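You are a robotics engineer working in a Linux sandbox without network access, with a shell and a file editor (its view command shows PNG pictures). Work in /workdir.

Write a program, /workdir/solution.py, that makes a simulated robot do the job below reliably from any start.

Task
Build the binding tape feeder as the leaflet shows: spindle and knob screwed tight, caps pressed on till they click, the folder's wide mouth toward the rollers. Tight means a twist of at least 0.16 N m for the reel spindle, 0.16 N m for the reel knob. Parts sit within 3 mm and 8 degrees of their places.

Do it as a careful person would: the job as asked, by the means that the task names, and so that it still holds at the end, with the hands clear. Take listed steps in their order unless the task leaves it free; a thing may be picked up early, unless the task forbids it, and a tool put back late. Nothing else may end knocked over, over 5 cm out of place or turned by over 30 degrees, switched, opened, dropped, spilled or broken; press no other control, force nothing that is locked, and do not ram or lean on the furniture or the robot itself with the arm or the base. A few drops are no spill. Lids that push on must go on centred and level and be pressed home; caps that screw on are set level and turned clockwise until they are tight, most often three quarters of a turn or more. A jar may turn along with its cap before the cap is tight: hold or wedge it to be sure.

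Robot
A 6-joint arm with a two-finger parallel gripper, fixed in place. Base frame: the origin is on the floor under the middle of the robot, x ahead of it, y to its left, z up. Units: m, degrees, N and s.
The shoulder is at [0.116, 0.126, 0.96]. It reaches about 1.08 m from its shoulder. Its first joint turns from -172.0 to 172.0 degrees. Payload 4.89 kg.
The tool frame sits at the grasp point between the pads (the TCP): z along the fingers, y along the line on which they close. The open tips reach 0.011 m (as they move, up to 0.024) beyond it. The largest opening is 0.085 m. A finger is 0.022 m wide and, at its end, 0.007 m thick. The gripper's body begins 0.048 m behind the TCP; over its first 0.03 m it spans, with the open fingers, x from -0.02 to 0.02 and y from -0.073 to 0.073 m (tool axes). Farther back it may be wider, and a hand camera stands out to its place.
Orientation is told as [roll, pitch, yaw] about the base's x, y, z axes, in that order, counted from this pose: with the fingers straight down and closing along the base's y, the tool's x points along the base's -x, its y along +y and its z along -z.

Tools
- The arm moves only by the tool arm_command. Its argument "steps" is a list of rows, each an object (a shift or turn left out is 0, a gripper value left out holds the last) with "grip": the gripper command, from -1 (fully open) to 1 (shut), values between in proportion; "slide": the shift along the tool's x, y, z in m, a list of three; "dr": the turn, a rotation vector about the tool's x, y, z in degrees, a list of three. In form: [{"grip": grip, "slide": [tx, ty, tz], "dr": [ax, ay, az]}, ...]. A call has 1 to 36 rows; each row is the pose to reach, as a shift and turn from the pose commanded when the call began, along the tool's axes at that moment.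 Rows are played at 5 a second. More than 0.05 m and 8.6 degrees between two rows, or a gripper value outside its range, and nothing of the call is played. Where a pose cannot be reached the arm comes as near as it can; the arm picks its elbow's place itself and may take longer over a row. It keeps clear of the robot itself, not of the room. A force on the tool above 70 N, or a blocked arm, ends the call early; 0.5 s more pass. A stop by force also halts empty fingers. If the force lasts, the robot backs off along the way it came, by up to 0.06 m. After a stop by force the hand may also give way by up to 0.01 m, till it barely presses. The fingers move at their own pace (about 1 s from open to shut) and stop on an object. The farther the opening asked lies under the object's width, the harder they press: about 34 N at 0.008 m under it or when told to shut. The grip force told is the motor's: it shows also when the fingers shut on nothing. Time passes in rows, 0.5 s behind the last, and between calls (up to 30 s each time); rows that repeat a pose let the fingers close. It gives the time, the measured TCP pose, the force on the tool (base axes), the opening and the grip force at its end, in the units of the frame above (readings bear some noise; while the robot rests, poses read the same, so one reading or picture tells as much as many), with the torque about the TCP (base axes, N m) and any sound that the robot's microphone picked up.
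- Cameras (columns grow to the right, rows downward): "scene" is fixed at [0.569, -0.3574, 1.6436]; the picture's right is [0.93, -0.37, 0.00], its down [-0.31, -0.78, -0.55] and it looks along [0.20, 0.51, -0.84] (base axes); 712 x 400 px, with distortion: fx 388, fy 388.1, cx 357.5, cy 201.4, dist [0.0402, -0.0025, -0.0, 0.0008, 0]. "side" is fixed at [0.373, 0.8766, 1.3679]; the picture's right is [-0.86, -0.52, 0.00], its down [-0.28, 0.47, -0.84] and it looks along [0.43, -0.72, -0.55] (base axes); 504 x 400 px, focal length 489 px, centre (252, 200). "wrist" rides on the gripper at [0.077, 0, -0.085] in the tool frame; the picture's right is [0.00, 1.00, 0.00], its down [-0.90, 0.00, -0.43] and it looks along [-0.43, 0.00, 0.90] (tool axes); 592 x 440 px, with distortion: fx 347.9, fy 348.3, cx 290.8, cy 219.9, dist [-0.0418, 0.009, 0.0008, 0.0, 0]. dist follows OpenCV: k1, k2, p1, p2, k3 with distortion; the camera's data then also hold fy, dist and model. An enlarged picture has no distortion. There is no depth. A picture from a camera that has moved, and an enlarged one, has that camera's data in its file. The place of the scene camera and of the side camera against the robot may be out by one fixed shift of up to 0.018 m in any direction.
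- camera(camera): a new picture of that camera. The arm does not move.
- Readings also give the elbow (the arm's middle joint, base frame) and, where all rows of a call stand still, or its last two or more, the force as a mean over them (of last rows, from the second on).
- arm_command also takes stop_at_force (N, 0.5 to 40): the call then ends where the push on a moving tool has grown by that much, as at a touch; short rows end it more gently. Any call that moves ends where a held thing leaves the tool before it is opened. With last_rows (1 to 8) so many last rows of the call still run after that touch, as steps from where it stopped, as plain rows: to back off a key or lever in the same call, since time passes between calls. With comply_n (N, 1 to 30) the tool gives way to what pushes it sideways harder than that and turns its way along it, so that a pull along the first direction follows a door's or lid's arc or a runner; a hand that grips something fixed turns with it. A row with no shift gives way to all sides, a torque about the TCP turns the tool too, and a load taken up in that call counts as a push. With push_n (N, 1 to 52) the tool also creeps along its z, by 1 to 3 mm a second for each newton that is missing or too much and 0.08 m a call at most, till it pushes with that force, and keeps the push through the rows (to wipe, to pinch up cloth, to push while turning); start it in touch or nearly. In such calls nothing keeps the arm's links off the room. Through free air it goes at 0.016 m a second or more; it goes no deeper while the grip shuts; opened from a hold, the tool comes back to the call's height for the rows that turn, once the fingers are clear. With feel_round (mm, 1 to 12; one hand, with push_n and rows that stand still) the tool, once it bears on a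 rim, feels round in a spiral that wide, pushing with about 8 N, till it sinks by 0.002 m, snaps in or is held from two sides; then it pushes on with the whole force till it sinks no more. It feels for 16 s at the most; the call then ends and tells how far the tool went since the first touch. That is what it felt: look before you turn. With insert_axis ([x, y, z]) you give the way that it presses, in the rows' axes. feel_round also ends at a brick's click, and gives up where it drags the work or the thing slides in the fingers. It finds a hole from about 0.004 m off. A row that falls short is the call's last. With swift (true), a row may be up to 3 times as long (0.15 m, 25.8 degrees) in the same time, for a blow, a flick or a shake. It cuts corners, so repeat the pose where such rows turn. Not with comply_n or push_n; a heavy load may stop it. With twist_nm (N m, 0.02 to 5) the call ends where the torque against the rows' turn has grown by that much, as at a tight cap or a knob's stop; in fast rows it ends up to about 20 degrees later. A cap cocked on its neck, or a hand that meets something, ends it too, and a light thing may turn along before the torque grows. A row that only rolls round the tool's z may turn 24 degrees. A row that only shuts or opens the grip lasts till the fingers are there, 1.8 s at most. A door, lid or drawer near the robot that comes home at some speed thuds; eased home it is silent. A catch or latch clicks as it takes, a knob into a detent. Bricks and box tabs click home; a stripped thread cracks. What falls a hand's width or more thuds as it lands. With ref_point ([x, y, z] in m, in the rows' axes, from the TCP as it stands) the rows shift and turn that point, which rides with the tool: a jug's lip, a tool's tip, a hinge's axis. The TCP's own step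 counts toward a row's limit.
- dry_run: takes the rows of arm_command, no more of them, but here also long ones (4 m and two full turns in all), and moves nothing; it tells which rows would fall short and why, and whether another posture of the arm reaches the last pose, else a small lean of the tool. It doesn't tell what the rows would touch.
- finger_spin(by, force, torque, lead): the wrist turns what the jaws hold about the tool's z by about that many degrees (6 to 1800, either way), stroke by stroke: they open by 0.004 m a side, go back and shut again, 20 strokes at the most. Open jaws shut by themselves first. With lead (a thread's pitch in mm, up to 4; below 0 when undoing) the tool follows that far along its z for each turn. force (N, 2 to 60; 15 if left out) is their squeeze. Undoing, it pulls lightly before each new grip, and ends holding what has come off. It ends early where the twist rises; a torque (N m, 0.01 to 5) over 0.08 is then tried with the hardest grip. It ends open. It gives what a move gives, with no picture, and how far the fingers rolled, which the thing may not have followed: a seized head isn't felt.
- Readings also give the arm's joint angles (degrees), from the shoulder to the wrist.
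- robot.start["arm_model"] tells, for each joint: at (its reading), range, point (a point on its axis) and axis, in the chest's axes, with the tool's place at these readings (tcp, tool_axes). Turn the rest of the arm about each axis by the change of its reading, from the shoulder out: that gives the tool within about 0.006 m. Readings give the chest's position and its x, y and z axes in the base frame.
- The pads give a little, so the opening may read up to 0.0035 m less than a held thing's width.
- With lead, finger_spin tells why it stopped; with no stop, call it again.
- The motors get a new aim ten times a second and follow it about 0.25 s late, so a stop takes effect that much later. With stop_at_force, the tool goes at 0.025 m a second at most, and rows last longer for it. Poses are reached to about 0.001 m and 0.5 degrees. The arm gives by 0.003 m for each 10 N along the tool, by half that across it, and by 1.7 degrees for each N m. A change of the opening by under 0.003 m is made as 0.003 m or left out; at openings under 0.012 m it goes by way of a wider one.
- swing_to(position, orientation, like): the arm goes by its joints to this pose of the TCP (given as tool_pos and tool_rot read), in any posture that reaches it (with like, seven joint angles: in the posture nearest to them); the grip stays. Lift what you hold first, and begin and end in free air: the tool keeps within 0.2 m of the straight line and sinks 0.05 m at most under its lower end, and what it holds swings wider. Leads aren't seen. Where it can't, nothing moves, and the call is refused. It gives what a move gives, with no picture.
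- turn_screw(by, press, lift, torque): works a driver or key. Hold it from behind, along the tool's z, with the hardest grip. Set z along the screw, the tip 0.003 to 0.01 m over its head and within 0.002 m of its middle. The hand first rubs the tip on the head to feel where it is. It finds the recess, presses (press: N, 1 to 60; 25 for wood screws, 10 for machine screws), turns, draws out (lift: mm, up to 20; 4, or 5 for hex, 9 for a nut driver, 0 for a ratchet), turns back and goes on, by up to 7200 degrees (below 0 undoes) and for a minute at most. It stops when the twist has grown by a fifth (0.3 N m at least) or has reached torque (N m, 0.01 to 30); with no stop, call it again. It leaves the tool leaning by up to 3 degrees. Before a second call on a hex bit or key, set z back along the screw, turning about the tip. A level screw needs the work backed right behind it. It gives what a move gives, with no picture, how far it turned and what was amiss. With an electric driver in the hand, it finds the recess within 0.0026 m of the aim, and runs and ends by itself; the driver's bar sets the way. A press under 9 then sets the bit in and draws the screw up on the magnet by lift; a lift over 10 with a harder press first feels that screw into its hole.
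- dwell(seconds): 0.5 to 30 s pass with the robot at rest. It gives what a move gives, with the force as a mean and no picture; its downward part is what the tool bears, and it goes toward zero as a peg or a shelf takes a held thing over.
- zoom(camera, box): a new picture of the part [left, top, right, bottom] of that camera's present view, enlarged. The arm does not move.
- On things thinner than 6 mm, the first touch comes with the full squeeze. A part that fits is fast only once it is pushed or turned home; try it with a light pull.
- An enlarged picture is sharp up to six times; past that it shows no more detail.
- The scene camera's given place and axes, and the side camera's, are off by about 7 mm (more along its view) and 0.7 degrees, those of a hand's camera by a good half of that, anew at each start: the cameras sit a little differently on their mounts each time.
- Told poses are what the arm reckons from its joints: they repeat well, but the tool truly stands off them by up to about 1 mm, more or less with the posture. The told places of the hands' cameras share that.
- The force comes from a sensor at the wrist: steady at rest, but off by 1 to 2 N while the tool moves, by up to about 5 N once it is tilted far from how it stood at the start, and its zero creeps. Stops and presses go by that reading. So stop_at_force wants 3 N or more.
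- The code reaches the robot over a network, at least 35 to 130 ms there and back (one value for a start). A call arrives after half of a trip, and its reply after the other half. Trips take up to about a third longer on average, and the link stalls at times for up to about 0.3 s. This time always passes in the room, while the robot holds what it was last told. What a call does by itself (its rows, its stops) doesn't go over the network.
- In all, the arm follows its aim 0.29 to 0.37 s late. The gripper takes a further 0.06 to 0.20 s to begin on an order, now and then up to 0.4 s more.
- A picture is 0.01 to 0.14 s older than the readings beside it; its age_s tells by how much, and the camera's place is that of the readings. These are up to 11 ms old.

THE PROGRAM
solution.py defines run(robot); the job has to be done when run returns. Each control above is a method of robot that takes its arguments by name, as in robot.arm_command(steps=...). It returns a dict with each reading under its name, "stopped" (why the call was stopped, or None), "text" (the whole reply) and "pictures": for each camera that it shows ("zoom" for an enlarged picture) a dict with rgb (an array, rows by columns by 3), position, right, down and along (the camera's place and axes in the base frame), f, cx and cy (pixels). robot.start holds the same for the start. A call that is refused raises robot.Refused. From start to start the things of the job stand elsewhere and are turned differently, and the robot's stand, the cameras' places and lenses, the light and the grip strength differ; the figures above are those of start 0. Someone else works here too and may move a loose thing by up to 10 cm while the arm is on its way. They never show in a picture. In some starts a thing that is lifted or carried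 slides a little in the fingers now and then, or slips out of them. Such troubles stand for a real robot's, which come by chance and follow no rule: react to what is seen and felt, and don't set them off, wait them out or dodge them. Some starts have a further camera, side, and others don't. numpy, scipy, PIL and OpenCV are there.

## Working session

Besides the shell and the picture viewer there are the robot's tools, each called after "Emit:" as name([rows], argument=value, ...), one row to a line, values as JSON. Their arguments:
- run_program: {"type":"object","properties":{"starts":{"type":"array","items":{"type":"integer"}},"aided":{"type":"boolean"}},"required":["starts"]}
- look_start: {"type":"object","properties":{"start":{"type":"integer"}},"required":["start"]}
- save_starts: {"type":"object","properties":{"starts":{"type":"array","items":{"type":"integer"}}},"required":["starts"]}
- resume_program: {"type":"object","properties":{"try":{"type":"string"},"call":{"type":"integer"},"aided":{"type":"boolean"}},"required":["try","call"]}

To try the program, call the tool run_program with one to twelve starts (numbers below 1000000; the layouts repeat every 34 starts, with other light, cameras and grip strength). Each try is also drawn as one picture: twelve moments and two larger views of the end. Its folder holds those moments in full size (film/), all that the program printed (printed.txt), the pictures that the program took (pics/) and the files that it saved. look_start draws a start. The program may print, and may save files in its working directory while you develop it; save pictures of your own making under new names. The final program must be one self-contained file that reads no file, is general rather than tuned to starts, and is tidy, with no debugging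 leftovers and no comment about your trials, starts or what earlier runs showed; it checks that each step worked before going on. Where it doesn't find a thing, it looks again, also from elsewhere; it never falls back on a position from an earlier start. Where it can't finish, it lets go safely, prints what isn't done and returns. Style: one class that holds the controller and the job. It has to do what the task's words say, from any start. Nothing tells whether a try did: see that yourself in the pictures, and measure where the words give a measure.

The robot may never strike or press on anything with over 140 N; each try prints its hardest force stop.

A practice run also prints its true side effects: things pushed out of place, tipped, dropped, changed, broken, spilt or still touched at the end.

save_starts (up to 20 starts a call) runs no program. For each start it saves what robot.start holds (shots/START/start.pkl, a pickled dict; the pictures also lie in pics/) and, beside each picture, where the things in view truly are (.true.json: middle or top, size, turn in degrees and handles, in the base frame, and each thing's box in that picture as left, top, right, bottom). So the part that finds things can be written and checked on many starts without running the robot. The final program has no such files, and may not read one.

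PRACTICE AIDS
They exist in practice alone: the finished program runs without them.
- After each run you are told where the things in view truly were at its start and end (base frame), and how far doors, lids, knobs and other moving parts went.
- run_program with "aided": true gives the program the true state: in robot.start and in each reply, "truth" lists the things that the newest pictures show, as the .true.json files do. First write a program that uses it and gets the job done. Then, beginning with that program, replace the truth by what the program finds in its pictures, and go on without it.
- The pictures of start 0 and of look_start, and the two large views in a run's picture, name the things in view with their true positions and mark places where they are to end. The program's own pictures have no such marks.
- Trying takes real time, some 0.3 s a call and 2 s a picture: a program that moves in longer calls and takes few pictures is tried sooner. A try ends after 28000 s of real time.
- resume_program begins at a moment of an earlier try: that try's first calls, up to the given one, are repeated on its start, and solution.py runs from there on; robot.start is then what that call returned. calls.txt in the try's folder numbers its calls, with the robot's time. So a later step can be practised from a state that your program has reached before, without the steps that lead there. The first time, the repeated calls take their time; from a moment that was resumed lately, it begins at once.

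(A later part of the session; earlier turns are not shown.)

```bash
cd /workdir; sed -n 460,900p solution.py
```

```text
        for rest in rests:
            pixels = self.project(grid + place(rest, shape.middle))
            tint = np.minimum(self.lookup(share, pixels) * self.frames(pixels) / 0.25, 1)
            for tile in np.unique(tiles[tint > 0.2]):
                chosen = (tiles == tile) & (tint > 0.2)
                spots = grid[chosen]
                rates = self.rate(shape, shifted(rest, spots.mean(0)), spots - spots.mean(0))
                rates *= 0.5 + 0.5 * tint[chosen]
                candidates += [(rates[k], rest, spots[k]) for k in np.argsort(-rates)[:12]]
        best = []
        for _, rest, spot in sorted(candidates, key=score, reverse=True):
            pose = shifted(rest, spot)
            if all(apart(pose, other) > 0.5 * shape.radius
                   or abs(pose[:3, :3] - other[:3, :3]).max() > 0.7 for other in best):
                best.append(pose)
                if len(best) == count:
                    break
        return best


def fit(views, shape, pose, give, spans, axes=np.eye(3), camera_give=(0, 0, 0, 0, 0, 0)):
    """Moves the pose till the shape's edges lie on those in the pictures.

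    give tells how far the pose may be out along and about the axes (mm, degrees), spans how
    far to look for edges in each round (mm). With camera_give, the views' common error on the
    camera's mount is fitted as well, and their eyes are corrected.
    """
    units = np.tile([MM] * 3 + [DEGREE] * 3, 2)
    freedom = np.r_[give, camera_give] * units
    moved = np.zeros(12)
    for span in spans:
        rows, gaps, trust = [np.zeros((0, 12))], [[]], [[]]
        middle = place(pose, shape.middle)
        for view in views:
            points, normals, weights = view.outline(shape, pose)
            shown = view.shows(points)
            if shown.sum() < 8:
                continue
            points, normals, weights = points[shown], normals[shown], weights[shown]
            pixels = view.project(points)
            reach = max(1.5, span * MM / view.pixel_size(pose[:3, 3]))
            offsets, clarity = view.edges_near(pixels, normals, reach)
            slope = np.stack([((view.project(points + step) - pixels) * normals).sum(1)
                              for step in np.eye(3) * 1e-5], 1) / 1e-5
            lens, eye = view.eye[:3, :3], view.eye[:3, 3]
            scatter = 0.3 * reach
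            rows.append(np.c_[slope @ axes, np.cross(points - middle, slope) @ axes, -slope @ lens,
                              -np.cross(points - eye, slope) @ lens] * freedom / scatter)
            gaps.append(offsets / scatter)
            trust.append(40 * clarity * weights ** 0.5 / (weights ** 0.5).sum())
        rows, gaps, trust = np.vstack(rows), np.concatenate(gaps), np.concatenate(trust)
        step, weights = np.zeros(12), trust / (1 + gaps ** 2 / 4)
        for _ in range(8):
            step = np.linalg.solve(rows.T * weights @ rows + np.eye(12),
                                   rows.T @ (weights * gaps) - moved)
            weights = trust / (1 + (gaps - rows @ step) ** 2)
        moved += step
        step *= freedom
        pose = shifted(pose, axes @ step[:3], axes @ step[3:6], middle)
        for view in views:
            view.eye = view.eye @ shifted(np.eye(4), step[6:9], step[9:])
    return pose


# ------------------------------------------------------------------------------------- robot

FINGERS_DOWN = np.diag([-1.0, 1.0, -1.0, 1.0])
SHOULDER = np.array([0.06, 0.0, 0.96])
MOST_STRETCH = 0.80     # from the shoulder to the wrist; the straight arm has 0.817
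MOST_ROLL = 160         # of the last joint, either way
PITCHES = -35, 55       # how far the hand may lean with its camera below, and with it on top
FULL_OPENING = 0.085
FREE_HEIGHT = 0.11      # above the table, where the fingertips clear every part
FIRM_TWIST, LEAST_TWIST = 0.26, 0.18    # N m, aimed at and accepted; 0.16 counts as tight
MOST_TRIES = 12


def tool_at(position=(0, 0, 0), roll=0.0, pitch=0.0, yaw=0.0):
    """The tool's pose from its position and its angles as the robot tells them."""
    return pose_at(position, roll, pitch, yaw) @ FINGERS_DOWN


def heading(tool):
    """The first joint's angle at this pose of the tool."""
    wrist = tool[:3, 3] - 0.242 * tool[:3, 2] - SHOULDER
    return np.degrees(np.arctan2(wrist[1], wrist[0])
                      - np.arcsin(min(1.0, 0.134 / np.hypot(*wrist[:2]))))


def wrist_at(tool):
    """Where the forearm ends at this pose of the tool."""
    side = pose_at(yaw=heading(tool))[:3, 1]
    link = np.cross(tool[:3, 2], side)
    return tool[:3, 3] - 0.242 * tool[:3, 2] - 0.1 * link / np.linalg.norm(link) - 0.134 * side


def overreach(tool):
    """How much farther than is comfortable the arm has to stretch for this pose."""
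    return np.linalg.norm(wrist_at(tool) - SHOULDER) - MOST_STRETCH


def leans_too_far(tool):
    below, on_top = np.radians(np.add(PITCHES, (-1, 1)))
    return tool[2, 0] < np.sin(below) or -tool[2, 2] < np.cos(on_top)


def angles_of(tool):
    """Roll, pitch and yaw of the tool, the yaw within the last joint's turn."""
    roll, pitch, yaw = Rotation.from_matrix((tool @ FINGERS_DOWN)[:3, :3]).as_euler("xyz", True)
    return np.array([roll, pitch, (yaw - heading(tool) + 180) % 360 - 180 + heading(tool)])


def wrist_roll(tool):
    """How far the last joint is turned from its middle at this pose."""
    return angles_of(tool)[2] - heading(tool)


def tip_length(gap):
    """How far the fingertips reach beyond the TCP at this opening."""
    return 0.011 + 0.94 * (np.sqrt(0.05715 ** 2 - (gap / 2 - 0.0049) ** 2) - 0.04304)


def finger(side, gap):
    """The three blocks of a finger in the tool frame, at an opening in mm."""
    tip, half = tip_length(gap * MM) / MM, gap / 2
    sections = (11, 8, 0, 15), (11, 14, 15, 34), (18, 38, 34, 72)
    return [block((-depth, depth), sorted((side * half, side * (half + thickness))),
                  (tip - end, tip - start)) for depth, thickness, start, end in sections]


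@lru_cache(maxsize=None)
def hand(*gaps):
    """The space that the gripper and its camera take as the jaws go between openings (mm)."""
    solids = [block((-38, 38), (-73, 73), (-240, -48)), block((20, 100), (-25, 25), (-125, -90))]
    for side in (-1, 1):
        solids += [np.vstack(blocks) for blocks in zip(*(finger(side, gap) for gap in gaps))]
    return Shape(solids, spacing=20)


class Setback(Exception):
    """A step didn't work; it may be tried again."""


class FeederBuilder:
    """The controller and the job."""

    def __init__(self, robot):
        self.robot = robot
        self.held = None            # the part in the hand,
        self.in_hand = None         # its pose in the tool frame,
        self.grasp = None           # the tool's pose when it was taken
        self.first_support = 0.0    # and how well the picture then bore it out
        self.last_seen = None       # where the part in work was last seen or let go
        self.heard = ""             # the sounds during the present step
        self.take(robot.start)
        self.aim = self.tool        # the commanded pose; self.tool is the measured one
        self.lens = robot.camera(camera="wrist")["pictures"]["wrist"]
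        self.mount = inverse(self.tool) @ camera_pose(self.lens)
        self.cast = np.zeros(3)     # the camera's colour cast
        self.base = None            # the base's pose,
        self.built = BASE           # and its shape with the parts fitted so far
        self.trays = []             # (pose, sides) of each mat
        self.loose = []             # (part, pose) of what stands on them
        self.done = []              # the steps that are done
        self.tries = 0              # how often the present step has failed

    # ---- moving

    def take(self, reply):
        """Notes a reply's readings and tells whether the call was stopped."""
        self.reply = reply
        self.tool = tool_at(reply["tool_pos"], *reply["tool_rot"])
        self.gap = reply["finger_gap"]
        self.heard += str(reply.get("heard") or "")
        if reply.get("stopped"):
            self.aim = self.tool
        if self.held and self.gap < (self.held.width - 5) * MM:
            name, self.held, self.last_seen = self.held.name, None, self.tool
            raise Setback(f"the {name} slipped out of the fingers")
        return bool(reply.get("stopped"))

    def follow(self, path, **options):
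        """Takes the tool through the poses; tells whether it was stopped on the way."""
        while path:
            steps = [inverse(self.aim) @ pose for pose in path[:36]]
            turns = Rotation.from_matrix([step[:3, :3] for step in steps])
            count = max(1, np.count_nonzero(np.cumsum(turns.magnitude() > 125 * DEGREE) == 0))
            rows = [{"slide": step[:3, 3].tolist(), "dr": turn.tolist()}
                    for step, turn in zip(steps[:count], turns.as_rotvec(degrees=True))]
            reply = self.robot.arm_command(steps=rows, **options)
            self.aim, path = path[count - 1], path[count:]
            if self.take(reply):
                return True
        return False

    def way_to(self, goal, pace):
        """The poses on the way to the goal, kept within the arm's reach."""
        first, last = (np.r_[pose[:3, 3], angles_of(pose)] for pose in (self.aim, goal))
        count = np.ceil(max(np.linalg.norm((last - first)[:3]) / pace,
                            np.linalg.norm((last - first)[3:]) / 7, 1e-6))
        path = [tool_at(row[:3], *row[3:]) for row in np.linspace(first, last, int(count) + 1)[1:]]
        return [shifted(pose, -max(0, overreach(pose) - 0.008) * pose_at(yaw=heading(pose))[:3, 0])
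                for pose in path]

    def move(self, goal, pace=0.04):
        return self.follow(self.way_to(goal, pace))

    def feel_to(self, goal, force, pace=0.005):
        """Moves slowly to the goal, in one call; tells whether it met this force on the way."""
        pace = max(pace, np.linalg.norm((goal - self.aim)[:3, 3]) / 35)
        return self.follow(self.way_to(goal, pace), stop_at_force=force)

    def lowest(self, tool):
        """The height of the lowest point of the hand and what it holds, at this pose."""
        points = hand(round(self.gap / MM)).corners
        if self.held:
            points = np.vstack([points, place(self.in_hand, self.held.shape.corners)])
        return place(tool, points)[:, 2].min()

    def lifted(self, tool):
        """The pose, raised as far as it takes to clear everything on the table."""
        if self.base is None:
            return tool
        return shifted(tool, max(0, self.table + FREE_HEIGHT - self.lowest(tool)) * UP)

    def rise(self):
        """Goes straight up into free air; a held part that is stuck is let go."""
        goal = self.lifted(self.aim)
        if (goal - self.aim)[2, 3] < 2 * MM:
            return
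        if not self.held:
            self.move(goal, 0.02)
        elif self.feel_to(goal, 6) and self.feel_to(goal, 6):
            name = self.held.name
            self.let_go()
            raise Setback(f"the {name} doesn't lift")

    def travel(self, goal):
        """Goes up, over whatever stands on the way, and feels its way down to the goal."""
        self.rise()
        path = [self.lifted(pose) for pose in self.way_to(goal, 0.025 if self.held else 0.04)]
        over = self.lifted(goal)
        if self.follow(path + [over]) or ((over - goal)[2, 3] > MM and self.feel_to(goal, 6)):
            raise Setback("the arm was stopped on its way")

    def settle_aim(self):
        """Commands the present aim outright, since a stopped call leaves it slightly unsure."""
        angles = (angles_of(self.aim) + 180) % 360 - 180
        self.take(self.robot.swing_to(position=self.aim[:3, 3].tolist(),
                                      orientation=angles.tolist(), like=self.reply["joint angles"]))

    def roll(self, degrees, **options):
        """Turns the tool about its own axis, clockwise from above for positive degrees."""
        turns = np.linspace(0, degrees, int(abs(degrees) / 20) + 2)[1:].tolist()
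        reply = self.robot.arm_command(steps=[{"dr": [0, 0, turn]} for turn in turns], **options)
        self.aim = self.aim @ pose_at(yaw=degrees)
        return self.take(reply)

    def jaws(self, opening):
        """Drives the jaws to the opening, or onto what is between them."""
        grip = float(np.clip(1 - 2 * opening / FULL_OPENING, -1, 1))
        self.take(self.robot.arm_command(steps=[{"grip": grip}, {"grip": grip}]))

    def let_go(self):
        """Opens the jaws a little, rises, and opens them fully."""
        self.held = None
        self.jaws(self.gap + 11 * MM)
        self.rise()
        self.jaws(FULL_OPENING)

    # ---- looking

    @property
    def table(self):
        return self.base[2, 3]

    def ground(self, points):
        """The height of the table, a tray or the feeder at each point of the ground plan."""
        heights = self.table + self.built.tops(place(inverse(self.base), points))
        for tray, sides in self.trays:
            inside = (abs(place(inverse(tray), points)[:, :2]) < sides / 2).all(1)
            heights[inside] = heights[inside].clip(tray[2, 3])
        return heights

    def seat_of(self, step, height=None):
        """The pose of a step's part on its seat, or at another height (mm) on its post."""
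        return self.base @ pose_at(np.r_[step.site, step.seat if height is None else height] * MM)

    def view(self, points=None, margin=0.01):
        """A wrist picture; enlarged on the points, if there are any."""
        if points is None:
            picture = self.robot.camera(camera="wrist")["pictures"]["wrist"]
        else:
            local = place(inverse(self.tool @ self.mount), points)
            depth = np.maximum(local[:, 2:], 0.02)
            size = np.array(self.lens["rgb"].shape[1::-1])
            low, high = (np.clip(pick((local[:, :2] + pad) / depth, axis=0) * self.lens["f"]
                                 + (self.lens["cx"], self.lens["cy"]), 0, size)
                         for pick, pad in ((np.min, -margin), (np.max, margin)))
            half = size / 2 * np.clip(((high - low) / size).max(), 0.2, 0.9)
            middle = np.clip((low + high) / 2, half, size - half)
            box = np.r_[middle - half, middle + half].tolist()
            picture = self.robot.zoom(camera="wrist", box=box)["pictures"]["zoom"]
        blockers = [(hand(round(self.gap / MM)), self.tool)]
        if self.held:
            blockers.append((self.held.shape, self.tool @ self.in_hand))
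        return View(picture, self.tool @ self.mount, self.cast, blockers)

    def view_of_parts(self, points=None, margin=0.01):
        """A view in which the feeder, as far as it is built, only blocks the sight."""
        view = self.view(points, margin)
        view.blockers.append((self.built, self.base))
        return view

    def look_at(self, point, height=0.21, yaw=0, pitch=0):
        """Points the camera at the point from this height, leaning out as far as reach needs."""
        bearing = np.degrees(np.arctan2(point[1], point[0] - SHOULDER[0]))
        for lean in range(pitch, -50, -5):
            tool = pose_at(pitch=lean, yaw=bearing) @ tool_at(yaw=yaw)
            eye = tool @ self.mount
            tool[:3, 3] = point + eye[:3, 2] * height / eye[2, 2] - eye[:3, 3]
            if overreach(tool) < 0:
                return self.travel(tool)
        raise Setback("a place to look from is out of reach")

    # ---- the base

    def fit_base(self, view, guess, give, spans):
        """Fits the base, as far as it is built, to one view; returns the support and the pose."""
        pose = fit([view], self.built, guess, give, spans)
        return view.support(self.built, pose), pose

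    def spot_base(self, view, rough=False):
        """The base's pose anywhere in the view, or None. If rough, its size tells its height."""
        eye = view.eye[:3, 3]
        level = eye[2] - 0.5 if self.base is None else self.table + BASE_TOP
        fits = [(0.0, None)]
        for rectangle, sides in view.patches(PURPLE, level, 0.002, 0.03)[:3]:
            if self.base is None:
                rectangle[:3, 3] = eye + (rectangle[:3, 3] - eye) * BASE_LENGTH / sides[0]
            for turn in (0, 180):
                guess = rectangle @ pose_at(-BASE_TOP * UP, yaw=turn)
                fits += [self.fit_base(view, guess, (10, 10, 10 * rough, 0, 0, 5), spans)
                         for spans in ((12, 8, 5, 3, 2, 1), (5, 4, 3, 2, 1.5, 1))]
        support, pose = max(fits, key=score)
        return pose if support > 0.5 else None

    def base_shows(self):
        """Looks for the base in a wide view from here; tells whether it was found."""
        pose = self.spot_base(self.view(), rough=self.base is None)
        if pose is not None:
            self.base = pose
        return pose is not None

    def find_base(self):
        """Finds the base in a wide view, looking from further places till it shows."""
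        if self.base is not None:
            for yaw, height in ((0, 0.3), (-60, 0.3), (60, 0.4)):
                self.look_at(self.base[:3, 3], height, yaw)
                if self.base_shows():
                    return
        for bearing in (10, -25, 45, -60, 80):
            self.travel(pose_at(SHOULDER, yaw=bearing + 4 * self.tries)
                        @ tool_at((0.57, 0, 0.24), pitch=-8))
            if self.base_shows():
                return
        raise Setback("the base isn't to be seen")

    def track_base(self):
        """Measures the base anew from here; tells whether it still stands as it did."""
        before = self.base
        view = self.view(place(before, BASE.corners))
        support, pose = max((self.fit_base(view, before, (3, 3, 0, 0, 0, 2), spans)
                             for spans in ((1, 0.6, 0.5), (6, 4, 2, 1, 0.6, 0.5))), key=score)
        if support > 0.5:
            self.base = pose
        elif not self.base_shows():
            self.find_base()
        return support > 0.5 and abs(place(pose, BASE.corners)
                                     - place(before, BASE.corners)).max() < 4 * MM

    def calibrate(self):
        """Learns how the camera sits on its mount, and its colour cast, from views of the base."""
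        views, poses = [], []
        for height, yaw, pitch in ((0.33, 0, 0), (0.21, -135, 0), (0.21, -45, 0), (0.21, 45, 0),
                                   (0.21, 135, 0), (0.17, 0, -30)):
            self.look_at(self.base[:3, 3] + BASE_TOP * UP, height + 0.005 * self.tries, yaw, pitch)
            views.append(self.view(place(self.base, BASE.corners), 0.015))
            poses.append(self.spot_base(views[-1], rough=True))
            if poses[-1] is None:
                raise Setback("the base is no longer where it was")
        # First the one shift of the camera that brings the sightings together, then all at once.
        terms = np.vstack([np.c_[-view.eye[:3, :3], np.eye(3)] for view in views])
        shift, position = np.split(np.linalg.lstsq(
            terms, np.concatenate([pose[:3, 3] for pose in poses]), rcond=None)[0], 2)
        told = views[0].eye
        for view in views:
            view.eye = view.eye @ pose_at(shift)
        pose = fit(views, BASE, pose_at(position, yaw=yaw_of(poses[0])), (3, 3, 3, 0.2, 0.2, 1),
                   (3, 2, 1.5, 1, 1, 0.7, 0.7, 0.5, 0.5), camera_give=(4, 4, 4, 0.6, 0.6, 0.6))
        if min(view.support(BASE, pose) for view in views) < 0.55:
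            raise Setback("the views of the base don't agree")
        self.base = pose_at(pose[:3, 3], yaw=yaw_of(pose))
        self.mount = self.mount @ inverse(told) @ views[0].eye
        tones = views[0].lookup(views[0].tone, views[0].project(place(pose, ring(40, 14) * MM)))
        self.cast = self.cast + (np.median(tones, 0) - PURPLE[0]) * [1, 1, 0]

    def draw_base_in(self):
        """Draws the base nearer, if the hand can't stand upright over all the places left."""
        for _ in range(6):
            excess, site = max((overreach(tool_at(self.seat_of(step, step.top + 45)[:3, 3])),
                                step.site) for step in STEPS[len(self.done):])
            if excess < 0.003:
                return
            site = STUD if site == STUD and not self.done else PIN_B
            foot = self.base @ pose_at(np.r_[site, 0] * MM)
            grasp = self.plan_grasp(HANDLES[site], foot, spare=0.01)
            if grasp is None:
                break
            self.travel(self.lifted(grasp))
            if not self.track_base():
                continue
            self.jaws((HANDLES[site].width + self.jaw_room) * MM)
            if not self.feel_to(grasp, 6):
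                self.jaws(0)
                self.feel_to(shifted(grasp, (-1.1 * excess - 0.008, 0, 0)), 25)
                self.base = shifted(self.base, (self.tool - grasp)[:3, 3] * [1, 1, 0])
            self.let_go()
            self.find_base()
        raise Setback("the base stays out of reach")

    # ---- the loose parts

    def sightings(self, view, part, around, radius, fallen=False):
        """Where the view shows this part loose near a point, as (belief, pose) pairs."""
        steps = np.arange(-radius, radius, 2.5 * view.pixel_size(around))
        grid = np.dstack(np.meshgrid(steps, steps, [0.0])).reshape(-1, 3)
        grid = grid[np.linalg.norm(grid, axis=1) < radius] + around
        grid[:, 2] = self.ground(grid)
        found = []
        for pose in view.search(part, resting_poses(part, fallen), grid, 20 if fallen else 6):
```

```bash
cd /workdir; sed -n 900,1357p solution.py
```

```text
        for pose in view.search(part, resting_poses(part, fallen), grid, 20 if fallen else 6):
            pose = fit([view], part.shape, pose, (3, 3, 2, 8 * fallen, 8 * fallen, 8), (3, 2, 1))
            found.append((view.belief(part, pose), pose))
        return [(belief, pose) for belief, pose in found if belief > 0.45]

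    def survey(self):
        """Finds the trays, and the parts that stand on them."""
        self.look_at(self.base[:3, 3], 0.55, (0, 20, -20)[self.tries % 3])
        trays, views = [], []
        for tray, _ in self.view().patches(GREEN, self.table + MAT, 0.01)[:2]:
            self.look_at(tray[:3, 3], 0.32)
            views.append((self.view_of_parts(), tray[:3, 3]))
            trays += views[-1][0].patches(GREEN, self.table + MAT, 0.03)[:1]
        self.trays, self.loose = trays or self.trays, []
        for part in PARTS:
            wanted, poses = [step.part for step in STEPS[len(self.done):]].count(part), []
            found = [sighting for view, middle in views if wanted
                     for sighting in self.sightings(view, part, middle, 0.18)]
            for _, pose in sorted(found, key=score, reverse=True):
                if len(poses) < wanted and all(apart(pose, other) > 0.012 for other in poses):
                    poses.append(pose)
            self.loose += [(part, pose) for pose in poses]

    def doubt(self, part, pose):
        """How much more clearly the pictures must speak for a pose that is unlikely in itself."""
        corners = place(pose, part.shape.corners)
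        sunk = corners[:, 2].min() < self.table - 5 * MM
        afloat = (corners[:, 2] - self.ground(corners)).min() > 6 * MM
        fitted = any(step.part is part and apart(pose, self.seat_of(step)) < part.shape.radius
                     for step in self.done)
        return 0.08 * is_tilted(pose) + 0.15 * afloat + (sunk or fitted)

    def weigh(self, views, part, guess, tilt):
        """Fits a guess to the views; returns the evidence for it, the belief in it and the pose.

        The evidence is the length of edge that is borne out, less the length that isn't.
        """
        pose = fit(views, part.shape, guess, (3, 3, 3, tilt, tilt, 8), (3, 2, 1, 0.6))
        belief = np.mean([view.belief(part, pose) for view in views]) - self.doubt(part, pose)
        length = sum(view.edge_length(part.shape, pose) for view in views)
        return (belief - 0.52) * length, belief, pose

    def confirm(self, part, first, guesses, yaw):
        """Checks sightings from a second side, which also tells their height and tilt."""
        self.look_at(place(guesses[0], part.shape.middle), yaw=yaw)
        views = [first, self.view_of_parts(place(guesses[0], part.shape.corners), 0.02)]
        fits = []
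        for rise in np.array([0, -7, 9, 20, 35, 50]) * MM:
            for guess, tilt in product(guesses, (0, 8)):
                ray = place(guess, part.shape.middle) - first.eye[:3, 3]
                fits.append(self.weigh(views, part, shifted(guess, ray * rise / ray[2]), tilt))
            _, belief, pose = max(fits, key=score)
            if belief > 0.7:
                break
        # The outline may be much the same with the part end for end, or standing straight.
        waist = part.shape.waist
        turned_over = pose @ shifted(np.eye(4), (0, 0, 0), (0, np.pi, 0), waist)
        for guess in [pose] if part in REVERSIBLE else [pose, turned_over]:
            straight = pose_at(place(guess, waist), 180 * (tilt_of(guess) > 90), yaw=yaw_of(guess))
            fits += [self.weigh(views, part, guess, 8),
                     self.weigh(views, part, straight @ pose_at(-waist), 0)]
        evidence, belief, pose = max(fits, key=score)
        return pose if evidence > 0 else None

    def find(self, part):
        """The pose of a loose part: looked for where it last was, then farther around."""
        known = [pose for other, pose in self.loose if other is part]
        if self.last_seen is not None:
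            known.insert(0, self.last_seen)
        wider = known[:1] + [self.base] + [tray for tray, _ in self.trays]
        wider += [shifted(self.base, (-0.1, side, 0)) for side in (-0.35, 0.35)]
        places = [(pose, 0.21, 0.13) for pose in known] + [(pose, 0.33, 0.25) for pose in wider]
        first_side, second_side = ((-40, 40), (40, -40), (-100, -20), (100, 20))[self.tries % 4]
        for near, height, radius in places:
            point = np.r_[near[:2, 3], self.table + MAT]
            self.look_at(point, height, first_side)
            view = self.view_of_parts()
            found = self.sightings(view, part, point, radius)
            if self.tries or not found:
                found += self.sightings(view, part, point, radius, fallen=True)
            guesses = [pose for _, pose in sorted(found, key=score, reverse=True)]
            while guesses:
                middles = np.array([place(guess, part.shape.middle) for guess in guesses])
                same = np.linalg.norm(middles - middles[0], axis=1) < 0.02
                pose = self.confirm(part, view, list(compress(guesses, same))[:5], second_side)
                if pose is not None:
                    self.last_seen = pose
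                    self.loose = [item for item in self.loose if apart(item[1], pose) > 0.012]
                    return pose
                guesses = list(compress(guesses, ~same))
        raise Setback(f"the {part.name} isn't to be seen")

    # ---- planning the hand's poses

    def obstacles(self, near, spare=0.0):
        """Points on everything known near a place, but for those within spare of it.

        The hand comes from above, so the space under the reel's discs counts as taken too.
        """
        feeder = place(self.base, self.built.points[::2])
        clouds = [feeder] + [feeder[feeder[:, 2] > self.table + 0.035][::2] - drop * UP
                             for drop in (0.01, 0.02)]
        clouds += [place(pose, part.shape.points[::2]) for part, pose in self.loose]
        for (tray, sides), outside in product(self.trays, (1 * MM, 5 * MM)):
            corners = (sides / 2 + outside) * [(-1, -1), (1, -1), (1, 1), (-1, 1), (-1, -1)]
            edge = np.linspace(corners[:-1], corners[1:], 60).reshape(-1, 2)
            clouds.append(place(tray, np.c_[edge, [TRAY_RIM] * len(edge)]))
        points = np.vstack(clouds)
        distance = np.linalg.norm(points[:, :2] - near[:2, 3], axis=1)
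        return points[(distance < 0.18) & (distance > spare)]

    def easiest(self, options, width, room, points, own=np.zeros((0, 3)), lift=FREE_HEIGHT):
        """Of the (cost, tool pose) options, the best that is in reach and clear, or None.

        The jaws go between the width and so much more room (mm) there, clear of the points;
        open, they are also clear of the part's own points. The tool rises by lift from there.
        """
        swept, wide = hand(round(width), round(width + room)), hand(round(width + room))
        roll = 0 if self.held else (0, 0, 100, -100)[self.tries % 4]    # retries vary the side
        best = np.inf, None
        for cost, tool in sorted(options, key=score):
            if cost >= best[0]:
                break
            if (leans_too_far(tool) or abs(wrist_roll(tool)) > MOST_ROLL or overreach(tool) > 0
                    or overreach(shifted(tool, lift * UP)) > 0.008
                    or wrist_at(tool)[2] < self.table + 0.095):
                continue
            corners, back = place(tool, swept.corners), inverse(tool)
            below = (corners[:, 2] - self.ground(corners)).min() / MM
            if below < -1:
                continue
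            beside = min(swept.distance(place(back, points)), wide.distance(place(back, own))) / MM
            if beside > -2:
                cost += 100 * max(0, 1.5 - below) + 30 * max(0, 6 - beside) + 200 * max(0, -beside)
                cost += 0.3 * abs(wrist_roll(tool) - roll)
                best = min(best, (cost, tool), key=score)
        return best[1]

    @property
    def jaw_room(self):
        """How much wider than a part the jaws open (mm); every third try suits tight spots."""
        return 7 if self.tries % 3 == 2 else 18

    def plan_grasp(self, part, pose, centred=False, spare=0.0):
        """The tool's pose for holding an upright part, as straight down as may be, or None.

        Centred, the tool's axis is the part's.
        """
        yaws = yaw_of(pose) + np.array([0, 180]) if part is FOLDER else range(0, 360, 10)
        leans, offsets = ([0], [0]) if centred else (range(0, 46, 5), (0, -3, 3, -6, 6))
        options = []
        for lean, across, higher in product(leans, offsets, (0, 5)):
            tips = part.low + higher + 11 * np.sin(lean * DEGREE)
            crossing = (tips + part.high) / 2
            depth = (crossing - tips) * MM / np.cos(lean * DEGREE) - tip_length(part.width * MM)
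            for yaw, pitch in product(yaws, {-lean, lean}) if tips < part.high - 2 else ():
                tool = tool_at(pose[:3, 3] + crossing * MM * UP, pitch=pitch, yaw=yaw)
                options.append((10 * lean + 25 * (abs(across) + higher),
                                tool @ pose_at((across * MM, 0, depth))))
        return self.easiest(options, part.width, self.jaw_room, self.obstacles(pose, spare))

    def plan_rescue(self, part, pose):
        """The tool's pose for holding a part however it lies, so as to stand it up, or None."""
        if part in (FOLDER, FOLDER_BY_ITS_ENDS):
            spins = (0, 180) if part is FOLDER else (90, 270)
        else:
            spins = range(0, 360, 15)
            toward = np.degrees(np.arctan2(pose[1, 2], pose[0, 2]))
            pose = pose_at(pose[:3, 3], pitch=tilt_of(pose), yaw=toward)
        square = []
        for spin, pitch in product(spins, range(-180, 180, 5)):
            grip = pose @ tool_at((part.low + part.high) / 2 * MM * UP, pitch=pitch, yaw=spin)
            if leans_too_far(grip):
                continue
            if part in REVERSIBLE:
                pitch = (pitch + 90) % 180 - 90
            cost = 10 * abs(pitch - np.clip(pitch, *PITCHES)) + 180 - tilt_of(grip) + abs(pitch)
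            for across, depth in product((-6, -3, 0, 3, 6), (3.5, 6, 9)):
                offset = across * MM, 0, depth * MM - tip_length(part.width * MM)
                square.append((cost + 5 * abs(across) - 15 * depth, grip @ pose_at(offset)))
        options = list(square)
        # In a narrow gap the jaws may come askew: they turn the part into line as they close.
        for skew in (20, -20, 40, -40, 65, -65):
            turn = shifted(np.eye(4), (0, 0, 0), skew * DEGREE * UP, place(pose, part.shape.waist))
            options += [(cost + 8 * abs(skew), turn @ tool) for cost, tool in square]
        return self.easiest(options, part.width, self.jaw_room, self.obstacles(pose),
                            own=place(pose, part.shape.points))

    def free_spot(self, radius):
        """The place on a tray that has the most room for a part, in easy reach if there is one."""
        best = (False, False, -np.inf), None
        for tray, sides in self.trays:
            for local in product(*(np.arange(-half, half, 0.01) for half in sides / 2)):
                spot = tray @ pose_at((*local, 0))
                room = min(*(sides / 2 - np.abs(local)), *(
                    apart(spot, pose) - part.shape.radius for part, pose in self.loose)) - radius
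                if room > 0:
                    near = overreach(tool_at(spot[:3, 3] + 0.03 * UP)) < -0.01
                    best = max(best, ((room > 0.005, near, room), spot), key=score)
        return best[1]

    def plan_set_down(self):
        """The tool's pose with the held part on a tray, as upright as may be, or None.

        A part that can't be stood up at once is laid with its top toward the robot.
        """
        part, spot = self.held, self.free_spot(self.held.shape.radius)
        if spot is None:
            return None
        options = []
        for pitch, yaw in product(range(PITCHES[0], PITCHES[1] + 1, 5), range(0, 360, 15)):
            tool = tool_at(pitch=pitch, yaw=yaw)
            pose = tool @ self.in_hand
            tilt = min(tilt_of(pose), 180 - tilt_of(pose)) if part in REVERSIBLE else tilt_of(pose)
            tool[:3, 3] = spot[:3, 3] - (*place(pose, part.shape.middle)[:2], self.lowest(tool))
            options.append((20 * tilt + 100 * pose[0, 2], tool))
        return self.easiest(options, part.width, 11, self.obstacles(spot))

    def plan_mount(self, step):
        """The tool's pose with the held part on its seat."""
        seat, options = self.seat_of(step), []
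        for yaw in [0] if step.part is FOLDER else range(0, 360, 10):
            tool = seat @ pose_at(yaw=yaw) @ inverse(self.in_hand)
            options.append((0.6 * abs(wrist_roll(tool) - 110) * (step.fixing == "screw"), tool))
        points = self.obstacles(seat, 6.5 * MM)
        points = points[points[:, 2] > seat[2, 3] + 0.5 * MM]
        tool = self.easiest(options, step.part.width, 8, points,
                            lift=(step.top - step.seat + 10) * MM)
        if tool is None:
            raise Setback(f"there is no way to bring the {step.part.name} to its place")
        return tool

    # ---- taking and carrying

    def measure(self, part, pose, spans):
        """Fits a part to an enlarged picture from here; returns the support and the pose."""
        view = self.view_of_parts(place(pose, part.shape.corners))
        pose = fit([view], part.shape, pose, (2, 2, 0, 0, 0, 0), spans)
        return view.support(part.shape, pose), pose

    def pick(self, part, pose, grasp):
        """Grips the part with the tool at that pose, and measures how it sits in the hand."""
        if grasp is None:
            raise Setback(f"there is no way to get at the {part.name}")
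        self.jaws((part.width + self.jaw_room) * MM)
        above = (place(pose, part.shape.corners)[:, 2].max() + 0.012 - self.lowest(grasp)) * UP
        self.travel(shifted(grasp, above))
        self.settle_aim()
        support, seen = self.measure(part, pose, (3, 1.5, 0.8, 0.5))
        if support < 0.45:
            raise Setback(f"the {part.name} is no longer where it was")
        grasp = shifted(grasp, (seen - pose)[:3, 3])
        self.move(shifted(grasp, above))
        if self.feel_to(grasp, 6, 0.003):
            raise Setback(f"the fingers met something on their way to the {part.name}")
        self.jaws(0)
        if abs(self.gap / MM - part.width + 1) > 4:
            raise Setback(f"the fingers missed the {part.name}")
        self.first_support, seen = self.measure(part, seen, (2, 1, 0.6, 0.4))
        self.held, self.in_hand, self.grasp = part, inverse(self.tool) @ seen, grasp

    def put_back(self):
        """Sets the held part down on a tray, or else where it was taken."""
        goal = self.plan_set_down()
        goal = self.grasp if goal is None else goal
        self.travel(self.lifted(goal))
        self.feel_to(shifted(goal, -3 * MM * UP), 5, 0.003)
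        self.last_seen = self.tool @ self.in_hand
        self.let_go()

    def fetch(self, step):
        """Takes the step's part; one that can't be held as it has to be is first set on a tray."""
        for _ in range(4):
            part, pose = step.part, self.find(step.part)
            if tilt_of(pose) < 0.1:
                grasp = self.plan_grasp(part, pose, centred=step.fixing == "screw")
                if grasp is not None:
                    return self.pick(part, pose, grasp)
            if part is FOLDER and abs(pose[2, 1]) > 0.5:
                part = FOLDER_BY_ITS_ENDS
            self.pick(part, pose, self.plan_rescue(part, pose))
            self.put_back()
        raise Setback(f"the {step.part.name} doesn't stand up")

    def check_hold(self):
        """Makes sure from a picture that the part sits in the fingers as when it was taken."""
        shape, pose = self.held.shape, self.tool @ self.in_hand
        view = self.view(place(pose, shape.corners))
        del view.blockers[1:]
        close, far = (fit([view], shape, pose, (1, 3, 0, 0, 0, 0), spans, view.eye[:3, :3])
                      for spans in ((1, 0.6, 0.4, 0.4), (4, 3, 2, 1, 0.6, 0.4, 0.4)))
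        support, seen = max((view.support(shape, close), close),
                            (view.support(shape, far) - 0.1, far), key=score)
        if np.linalg.norm((seen - pose)[:3, 3]) > 0.6 * MM or support < 0.65 * self.first_support:
            raise Setback(f"the {self.held.name} has slid in the fingers")

    def carry(self, step):
        """Brings the held part just over its post, as the base now stands."""
        for _ in range(4):
            self.travel(self.lifted(self.plan_mount(step)))
            if self.track_base():
                break
        else:
            raise Setback("the base doesn't stay in place")
        self.check_hold()
        goal = self.plan_mount(step)
        self.move(self.lifted(goal))
        if self.feel_to(shifted(goal, (step.top - step.seat + 4) * MM * UP), 6):
            raise Setback(f"the {step.part.name} met something over its post")

    # ---- fitting

    def height_over_seat(self, step):
        return (self.tool @ self.in_hand - self.seat_of(step))[2, 3]

    def push_down(self, step, beyond, force, pace):
        """Pushes the held part down its post, at most so far beyond its seat, with this force."""
        goal = shifted(self.aim, -(self.height_over_seat(step) + beyond) * UP)
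        met = self.feel_to(goal, force, pace)
        return met

    def lower(self, step):
        """Lowers the held part along its post till it bears on its seat, thread or catch."""
        rest = {"screw": 8.5, "press": 3.5, None: 2.5}[step.fixing] * MM
        for force in (5, 7, 10, 12):
            if not self.push_down(step, 5 * MM, force, 0.0015):
                raise Setback(f"the {step.part.name} has missed its post")
            if self.height_over_seat(step) < rest:
                return
        raise Setback(f"the {step.part.name} doesn't go down on its post")

    def screw(self, step):
        """Runs the held part down its thread stroke by stroke, then tightens it."""
        width = step.part.width * MM
        lowest = self.tool[2, 3] - self.height_over_seat(step)
        self.held = None
        for _ in range(15):
            self.jaws(width - 3 * MM)
            self.move(shifted(self.aim, -np.clip(self.aim[2, 3] - lowest, 0, 0.7 * MM) * UP))
            home = self.roll(wrist_roll(self.aim) + 110, twist_nm=0.1)
            self.jaws(width + 8 * MM)
            self.roll(wrist_roll(self.aim) - (30 if home else 110))
            if home:
                break
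        self.tighten(step)

    def tighten(self, step):
        """Turns on in small steps till the twist, read at rest, is well over what counts as tight.

        It doesn't stop on the torque, since the hand turns back a little after such a stop.
        """
        zero, twists, firmest = self.reply["wrist_torque"][2], [0.0], 0.0
        self.jaws(0)
        while firmest < FIRM_TWIST and len(twists) < 40:
            self.follow([self.aim @ pose_at(yaw=2)] * 2)
            twists.append(self.reply["wrist_torque"][2] - zero)
            firmest = np.mean(sorted(twists)[-2:])
        if firmest < LEAST_TWIST:
            raise Setback(f"the {step.part.name} doesn't get tight")
        print(f"The {step.part.name} is tight at {firmest:.2f} N m.")

    def press(self, step):
        """Presses the held cap down till it clicks."""
        for force in (12, 22, 30):
            self.push_down(step, force * 0.6 * MM, force, 0.001)
            if "snap" in self.heard or "click" in self.heard:
                return
        raise Setback("the cap doesn't click")

    def on_post(self, step):
        """Where the step's part is on its post, seated or not, as seen from here; else None."""
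        self.track_base()
        shape = step.part.shape
        guesses = [self.seat_of(step, height) for height in np.arange(step.seat, step.top + 1, 4)]
        view = self.view_of_parts(np.vstack([place(guess, shape.corners) for guess in guesses]))
        poses = [fit([view], shape, guess, (0.2, 0.2, 3, 0, 0, 4), (2, 1, 0.6))
                 for guess in guesses]
        belief, pose = max(((view.belief(step.part, pose), pose) for pose in poses), key=score)
        return pose if belief > 0.5 else None

    def is_seated(self, step, pose):
        return pose is not None and abs(pose - self.seat_of(step))[2, 3] < 2 * MM

    # ---- the job

    def get_bearings(self):
        """Finds the base, the camera's true place on the hand, the trays and the parts."""
        self.base = None
        self.find_base()
        self.calibrate()
        self.survey()

    def free_hand(self):
        """Puts down what the hand holds and leaves it open in free air."""
        if self.held:
            self.put_back()
        else:
            self.let_go()

    def take_stock(self, step):
        """Looks everything over after a setback; returns the part's pose if it is on its post."""
        self.free_hand()
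        self.find_base()
        self.survey()
        self.look_at(self.seat_of(step, step.top)[:3, 3], yaw=30 * (-1) ** self.tries)
        return self.on_post(step)

    def assemble(self, step):
        """Does one step of the leaflet, or what is left of it, and checks it."""
        pose = self.take_stock(step) if self.tries else None
        if step.fixing or not self.is_seated(step, pose):
            if pose is None:
                self.draw_base_in()
                self.fetch(step)
                self.carry(step)
            else:
                self.pick(step.part, pose, self.plan_grasp(step.part, pose, True, 6.5 * MM))
            self.lower(step)
            if step.fixing == "screw":
                self.screw(step)
            elif step.fixing == "press":
                self.press(step)
            self.let_go()
            if not self.is_seated(step, self.on_post(step)):
                raise Setback(f"the {step.part.name} isn't on its seat")
        self.done.append(step)
        self.built = self.built.joined(step.part.shape, np.r_[step.site, step.seat] * MM)
        self.last_seen, self.heard = None, ""

    def attempt(self, action, *arguments):
        """Tries an action till it works; tells whether it did."""
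        for tries in range(MOST_TRIES):
            self.tries = tries
            try:
                action(*arguments)
                return True
            except (Setback, self.robot.Refused) as setback:
                print(f"Setback: {setback}.")
        return False

    def withdraw(self):
        """Leaves the hand empty and clear of the feeder."""
        self.free_hand()
        self.move(shifted(self.aim, (-0.1, 0, 0.1)))

    def build(self):
        """Follows the leaflet as far as it can, and tells what is left."""
        if self.attempt(self.get_bearings):
            for step in STEPS:
                if not self.attempt(self.assemble, step):
                    break
        self.attempt(self.withdraw)
        left = [step.part.name for step in STEPS[len(self.done):]]
        print("Not fitted: " + ", ".join(left) + "." if left else "The feeder is built.")


def run(robot):
    FeederBuilder(robot).build()
```

```bash
cd /workdir; grep -n -B2 -A1 'self.note(' dev/core.py; cat dev/ed.py; cat dev/wrap.py
```

```text
858-        pose = fit(views, BASE, pose_at(position, yaw=yaw_of(poses[0])), (3, 3, 3, 0.2, 0.2, 1),
859-                   (3, 2, 1.5, 1, 1, 0.7, 0.7, 0.5, 0.5), camera_give=(4, 4, 4, 0.6, 0.6, 0.6))
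860:        self.note("calib", np.array([view.support(BASE, pose) for view in views]), pose, pose[:2, 2] / DEGREE, shift / MM, (inverse(told) @ views[0].eye)[:3, 3] / MM, Rotation.from_matrix((inverse(told) @ views[0].eye)[:3, :3]).as_rotvec(degrees=True))
861-        if min(view.support(BASE, pose) for view in views) < 0.55:
--
888-            self.let_go()
889-            self.find_base()
890:            self.note("drawn", site, excess, self.base[:3, 3] / MM, yaw_of(self.base))
891-        raise Setback("the base stays out of reach")
--
940-        belief = np.mean([view.belief(part, pose) for view in views]) - self.doubt(part, pose)
941-        length = sum(view.edge_length(part.shape, pose) for view in views)
942:        self.note("  guess", tilt, belief, length / MM, (belief - 0.52) * length / MM, pose)
943-        return (belief - 0.52) * length, belief, pose
--
963-                     self.weigh(views, part, straight @ pose_at(-waist), 0)]
964-        evidence, belief, pose = max(fits, key=score)
965:        self.note("confirmed", belief)
966-        return pose if evidence > 0 else None
--
1162-        self.first_support, seen = self.measure(part, seen, (2, 1, 0.6, 0.4))
1163-        self.held, self.in_hand, self.grasp = part, inverse(self.tool) @ seen, grasp
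1164:        self.note("in hand", self.in_hand[:3, 3] / MM, self.first_support)
1165-
--
1168-        goal = self.plan_set_down()
1169-        goal = self.grasp if goal is None else goal
1170:        self.note("set down", goal, tilt_of(goal @ self.in_hand))
1171-        self.travel(self.lifted(goal))
--
1197-        support, seen = max((view.support(shape, close), close),
1198-                            (view.support(shape, far) - 0.1, far), key=score)
1199:        self.note("hold", self.first_support, support, (seen - pose)[:3, 3] @ view.eye[:3, :3] / MM)
1200-        if np.linalg.norm((seen - pose)[:3, 3]) > 0.6 * MM or support < 0.65 * self.first_support:
--
1224-        goal = shifted(self.aim, -(self.height_over_seat(step) + beyond) * UP)
1225-        met = self.feel_to(goal, force, pace)
1226:        self.note("lower", met, self.height_over_seat(step) / MM, (self.tool @ self.in_hand - self.seat_of(step))[:2, 3] / MM, self.reply["wrist_force"], self.reply.get("heard"))
1227-        return met
--
1246-            self.move(shifted(self.aim, -np.clip(self.aim[2, 3] - lowest, 0, 0.7 * MM) * UP))
1247-            home = self.roll(wrist_roll(self.aim) + 110, twist_nm=0.1)
1248:            self.note("stroke", home, wrist_roll(self.tool), self.reply["wrist_force"], self.reply["wrist_torque"], self.gap, self.reply["grip_force"], self.reply.get("heard"))
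1249-            self.jaws(width + 8 * MM)
--
1264-            twists.append(self.reply["wrist_torque"][2] - zero)
1265-            firmest = np.mean(sorted(twists)[-2:])
1266:        self.note("tight", zero, np.array(twists))
1267-        if firmest < LEAST_TWIST:
--
1286-                 for guess in guesses]
1287-        belief, pose = max(((view.belief(step.part, pose), pose) for pose in poses), key=score)
1288:        self.note("on post", belief, (pose - guesses[0])[:3, 3] / MM, yaw_of(pose) - yaw_of(guesses[0]))
1289-        return pose if belief > 0.5 else None
class Ed:
    def __init__(s,p='/workdir/dev/core.py'): s.p=p; s.s=open(p).read()
    def rep(s,a,b,n=1):
        assert s.s.count(a)==n,(s.s.count(a),a); s.s=s.s.replace(a,b)
    def between(s,a,b,new):
        assert s.s.count(a)==1,(s.s.count(a),a); i=s.s.index(a); j=s.s.index(b,i+1); s.s=s.s[:i]+new+s.s[j:]
    def __enter__(s): return s
    def __exit__(s,t,*a):
        if t is None: compile(s.s,s.p,'exec'); open(s.p,'w').write(s.s)
"""Logging wrapper for development."""
import sys, time, pickle, traceback, functools
import numpy as np, cv2
import core
np.set_printoptions(precision=2,suppress=True,linewidth=200)
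def fmt(x):
    if isinstance(x,(float,np.floating)): return '%.3g'%x if abs(x)<100 else '%.1f'%x
    if isinstance(x,np.ndarray) and x.shape==(4,4): return '<%s yaw%.1f up%s>'%((x[:3,3]*1e3).round(1),core.yaw_of(x),x[:3,2].round(2))
    if isinstance(x,core.Part): return x.name
    if isinstance(x,core.Step): return x.part.name+str(x.site)
    if isinstance(x,(tuple,list)): return '('+','.join(fmt(y) for y in x)+')'
    if isinstance(x,core.View): return 'V%d'%x.n
    if isinstance(x,core.Shape): return 'shape'
    return str(x)
class Proxy:
    def __init__(s,r,log): s.r=r; s.log=log; s.n=0; s.start=r.start; s.Refused=r.Refused; s.t=0; s.pic=None; s.pics={}
    def __getattr__(s,k):
        f=getattr(s.r,k)
        def g(**kw):
            s.n+=1
            try: r=f(**kw)
            except s.Refused as e:
                s.log('   #%d %s REFUSED %s'%(s.n,k,e)); raise
            s.t=r.get('time_s',s.t)
            if 'tool_pos' in r:
                o={a:b for a,b in kw.items() if a not in('steps','position','orientation','like')}
                s.log('   #%d t%.0f %s n%d %s pos%s rot%s F%s T%s gap%.1f/%.0f %s %s'%(s.n,s.t,k[:5],len(kw.get('steps',())),o or '',r['tool_pos'],r['tool_rot'],r['wrist_force'],r['wrist_torque'],r['finger_gap']*1e3,r['grip_force'],r.get('heard') or '',(r.get('stopped') or '')[:160]))
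            else:
                s.pic=list(r['pictures'].values())[0]; s.truth=r.get('truth')
            return r
        return g
def run(robot,hook=None):
    F=open('log.txt','w')
    def log(x): F.write(x+'\n'); F.flush()
    P=Proxy(robot,log); B=core.FeederBuilder; views={}
    def trace(name):
        f=getattr(B,name)
        @functools.wraps(f)
        def g(self,*a,**k):
            t=time.process_time()
            try: r=f(self,*a,**k)
            except core.Setback as e: log('%s%s !! %s'%(name,fmt(a),e)); raise
            log('%s%s -> %s  [%.1fs]'%(name,fmt(a[:2]),fmt(r),time.process_time()-t)); return r
        setattr(B,name,g)
    for n in 'fit_base spot_base calibrate sightings confirm find plan_grasp plan_rescue plan_set_down measure pick plan_mount assemble put_back survey'.split():
        if hasattr(B,n): trace(n)
    v0=B.view
    def view(self,*a,**k):
        v=v0(self,*a,**k); v.n=P.n
        views[P.n]=dict({k:x for k,x in P.pic.items() if k!='rgb'},tool=self.tool,gap=self.gap,eye=v.eye.copy(),cast=self.cast.copy(),base=self.base,held=self.held and self.held.name,in_hand=self.in_hand,done=len(self.done),truth=P.truth,fits=[])
        log('   #%d view f%.0f'%(P.n,P.pic['f'])); return v
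    B.view=view
    f0=core.fit
    def fit(vs,shape,pose,*a,**k):
        r=f0(vs,shape,pose,*a,**k)
        name=([p.name for p in core.PARTS if p.shape is shape]+['base'])[0]
        for v in vs: views[v.n]['fits'].append((name,pose,r,v.eye))
        return r
    core.fit=fit
    B.note=lambda self,*a: log('NOTE '+' '.join(fmt(x) for x in a))
    core.print=lambda *a: (log('PRINT '+' '.join(map(str,a))),print(*a))
    t=time.time()
    try:
        b=B(P)
        (hook or B.build)(b)
    except Exception:
        log(traceback.format_exc()); print(traceback.format_exc()[-150:])
    finally:
        pickle.dump(views,open('views.pkl','wb'))
        print('sim %.0fs real %.0fs calls %d'%(P.t,time.time()-t,P.n))
```

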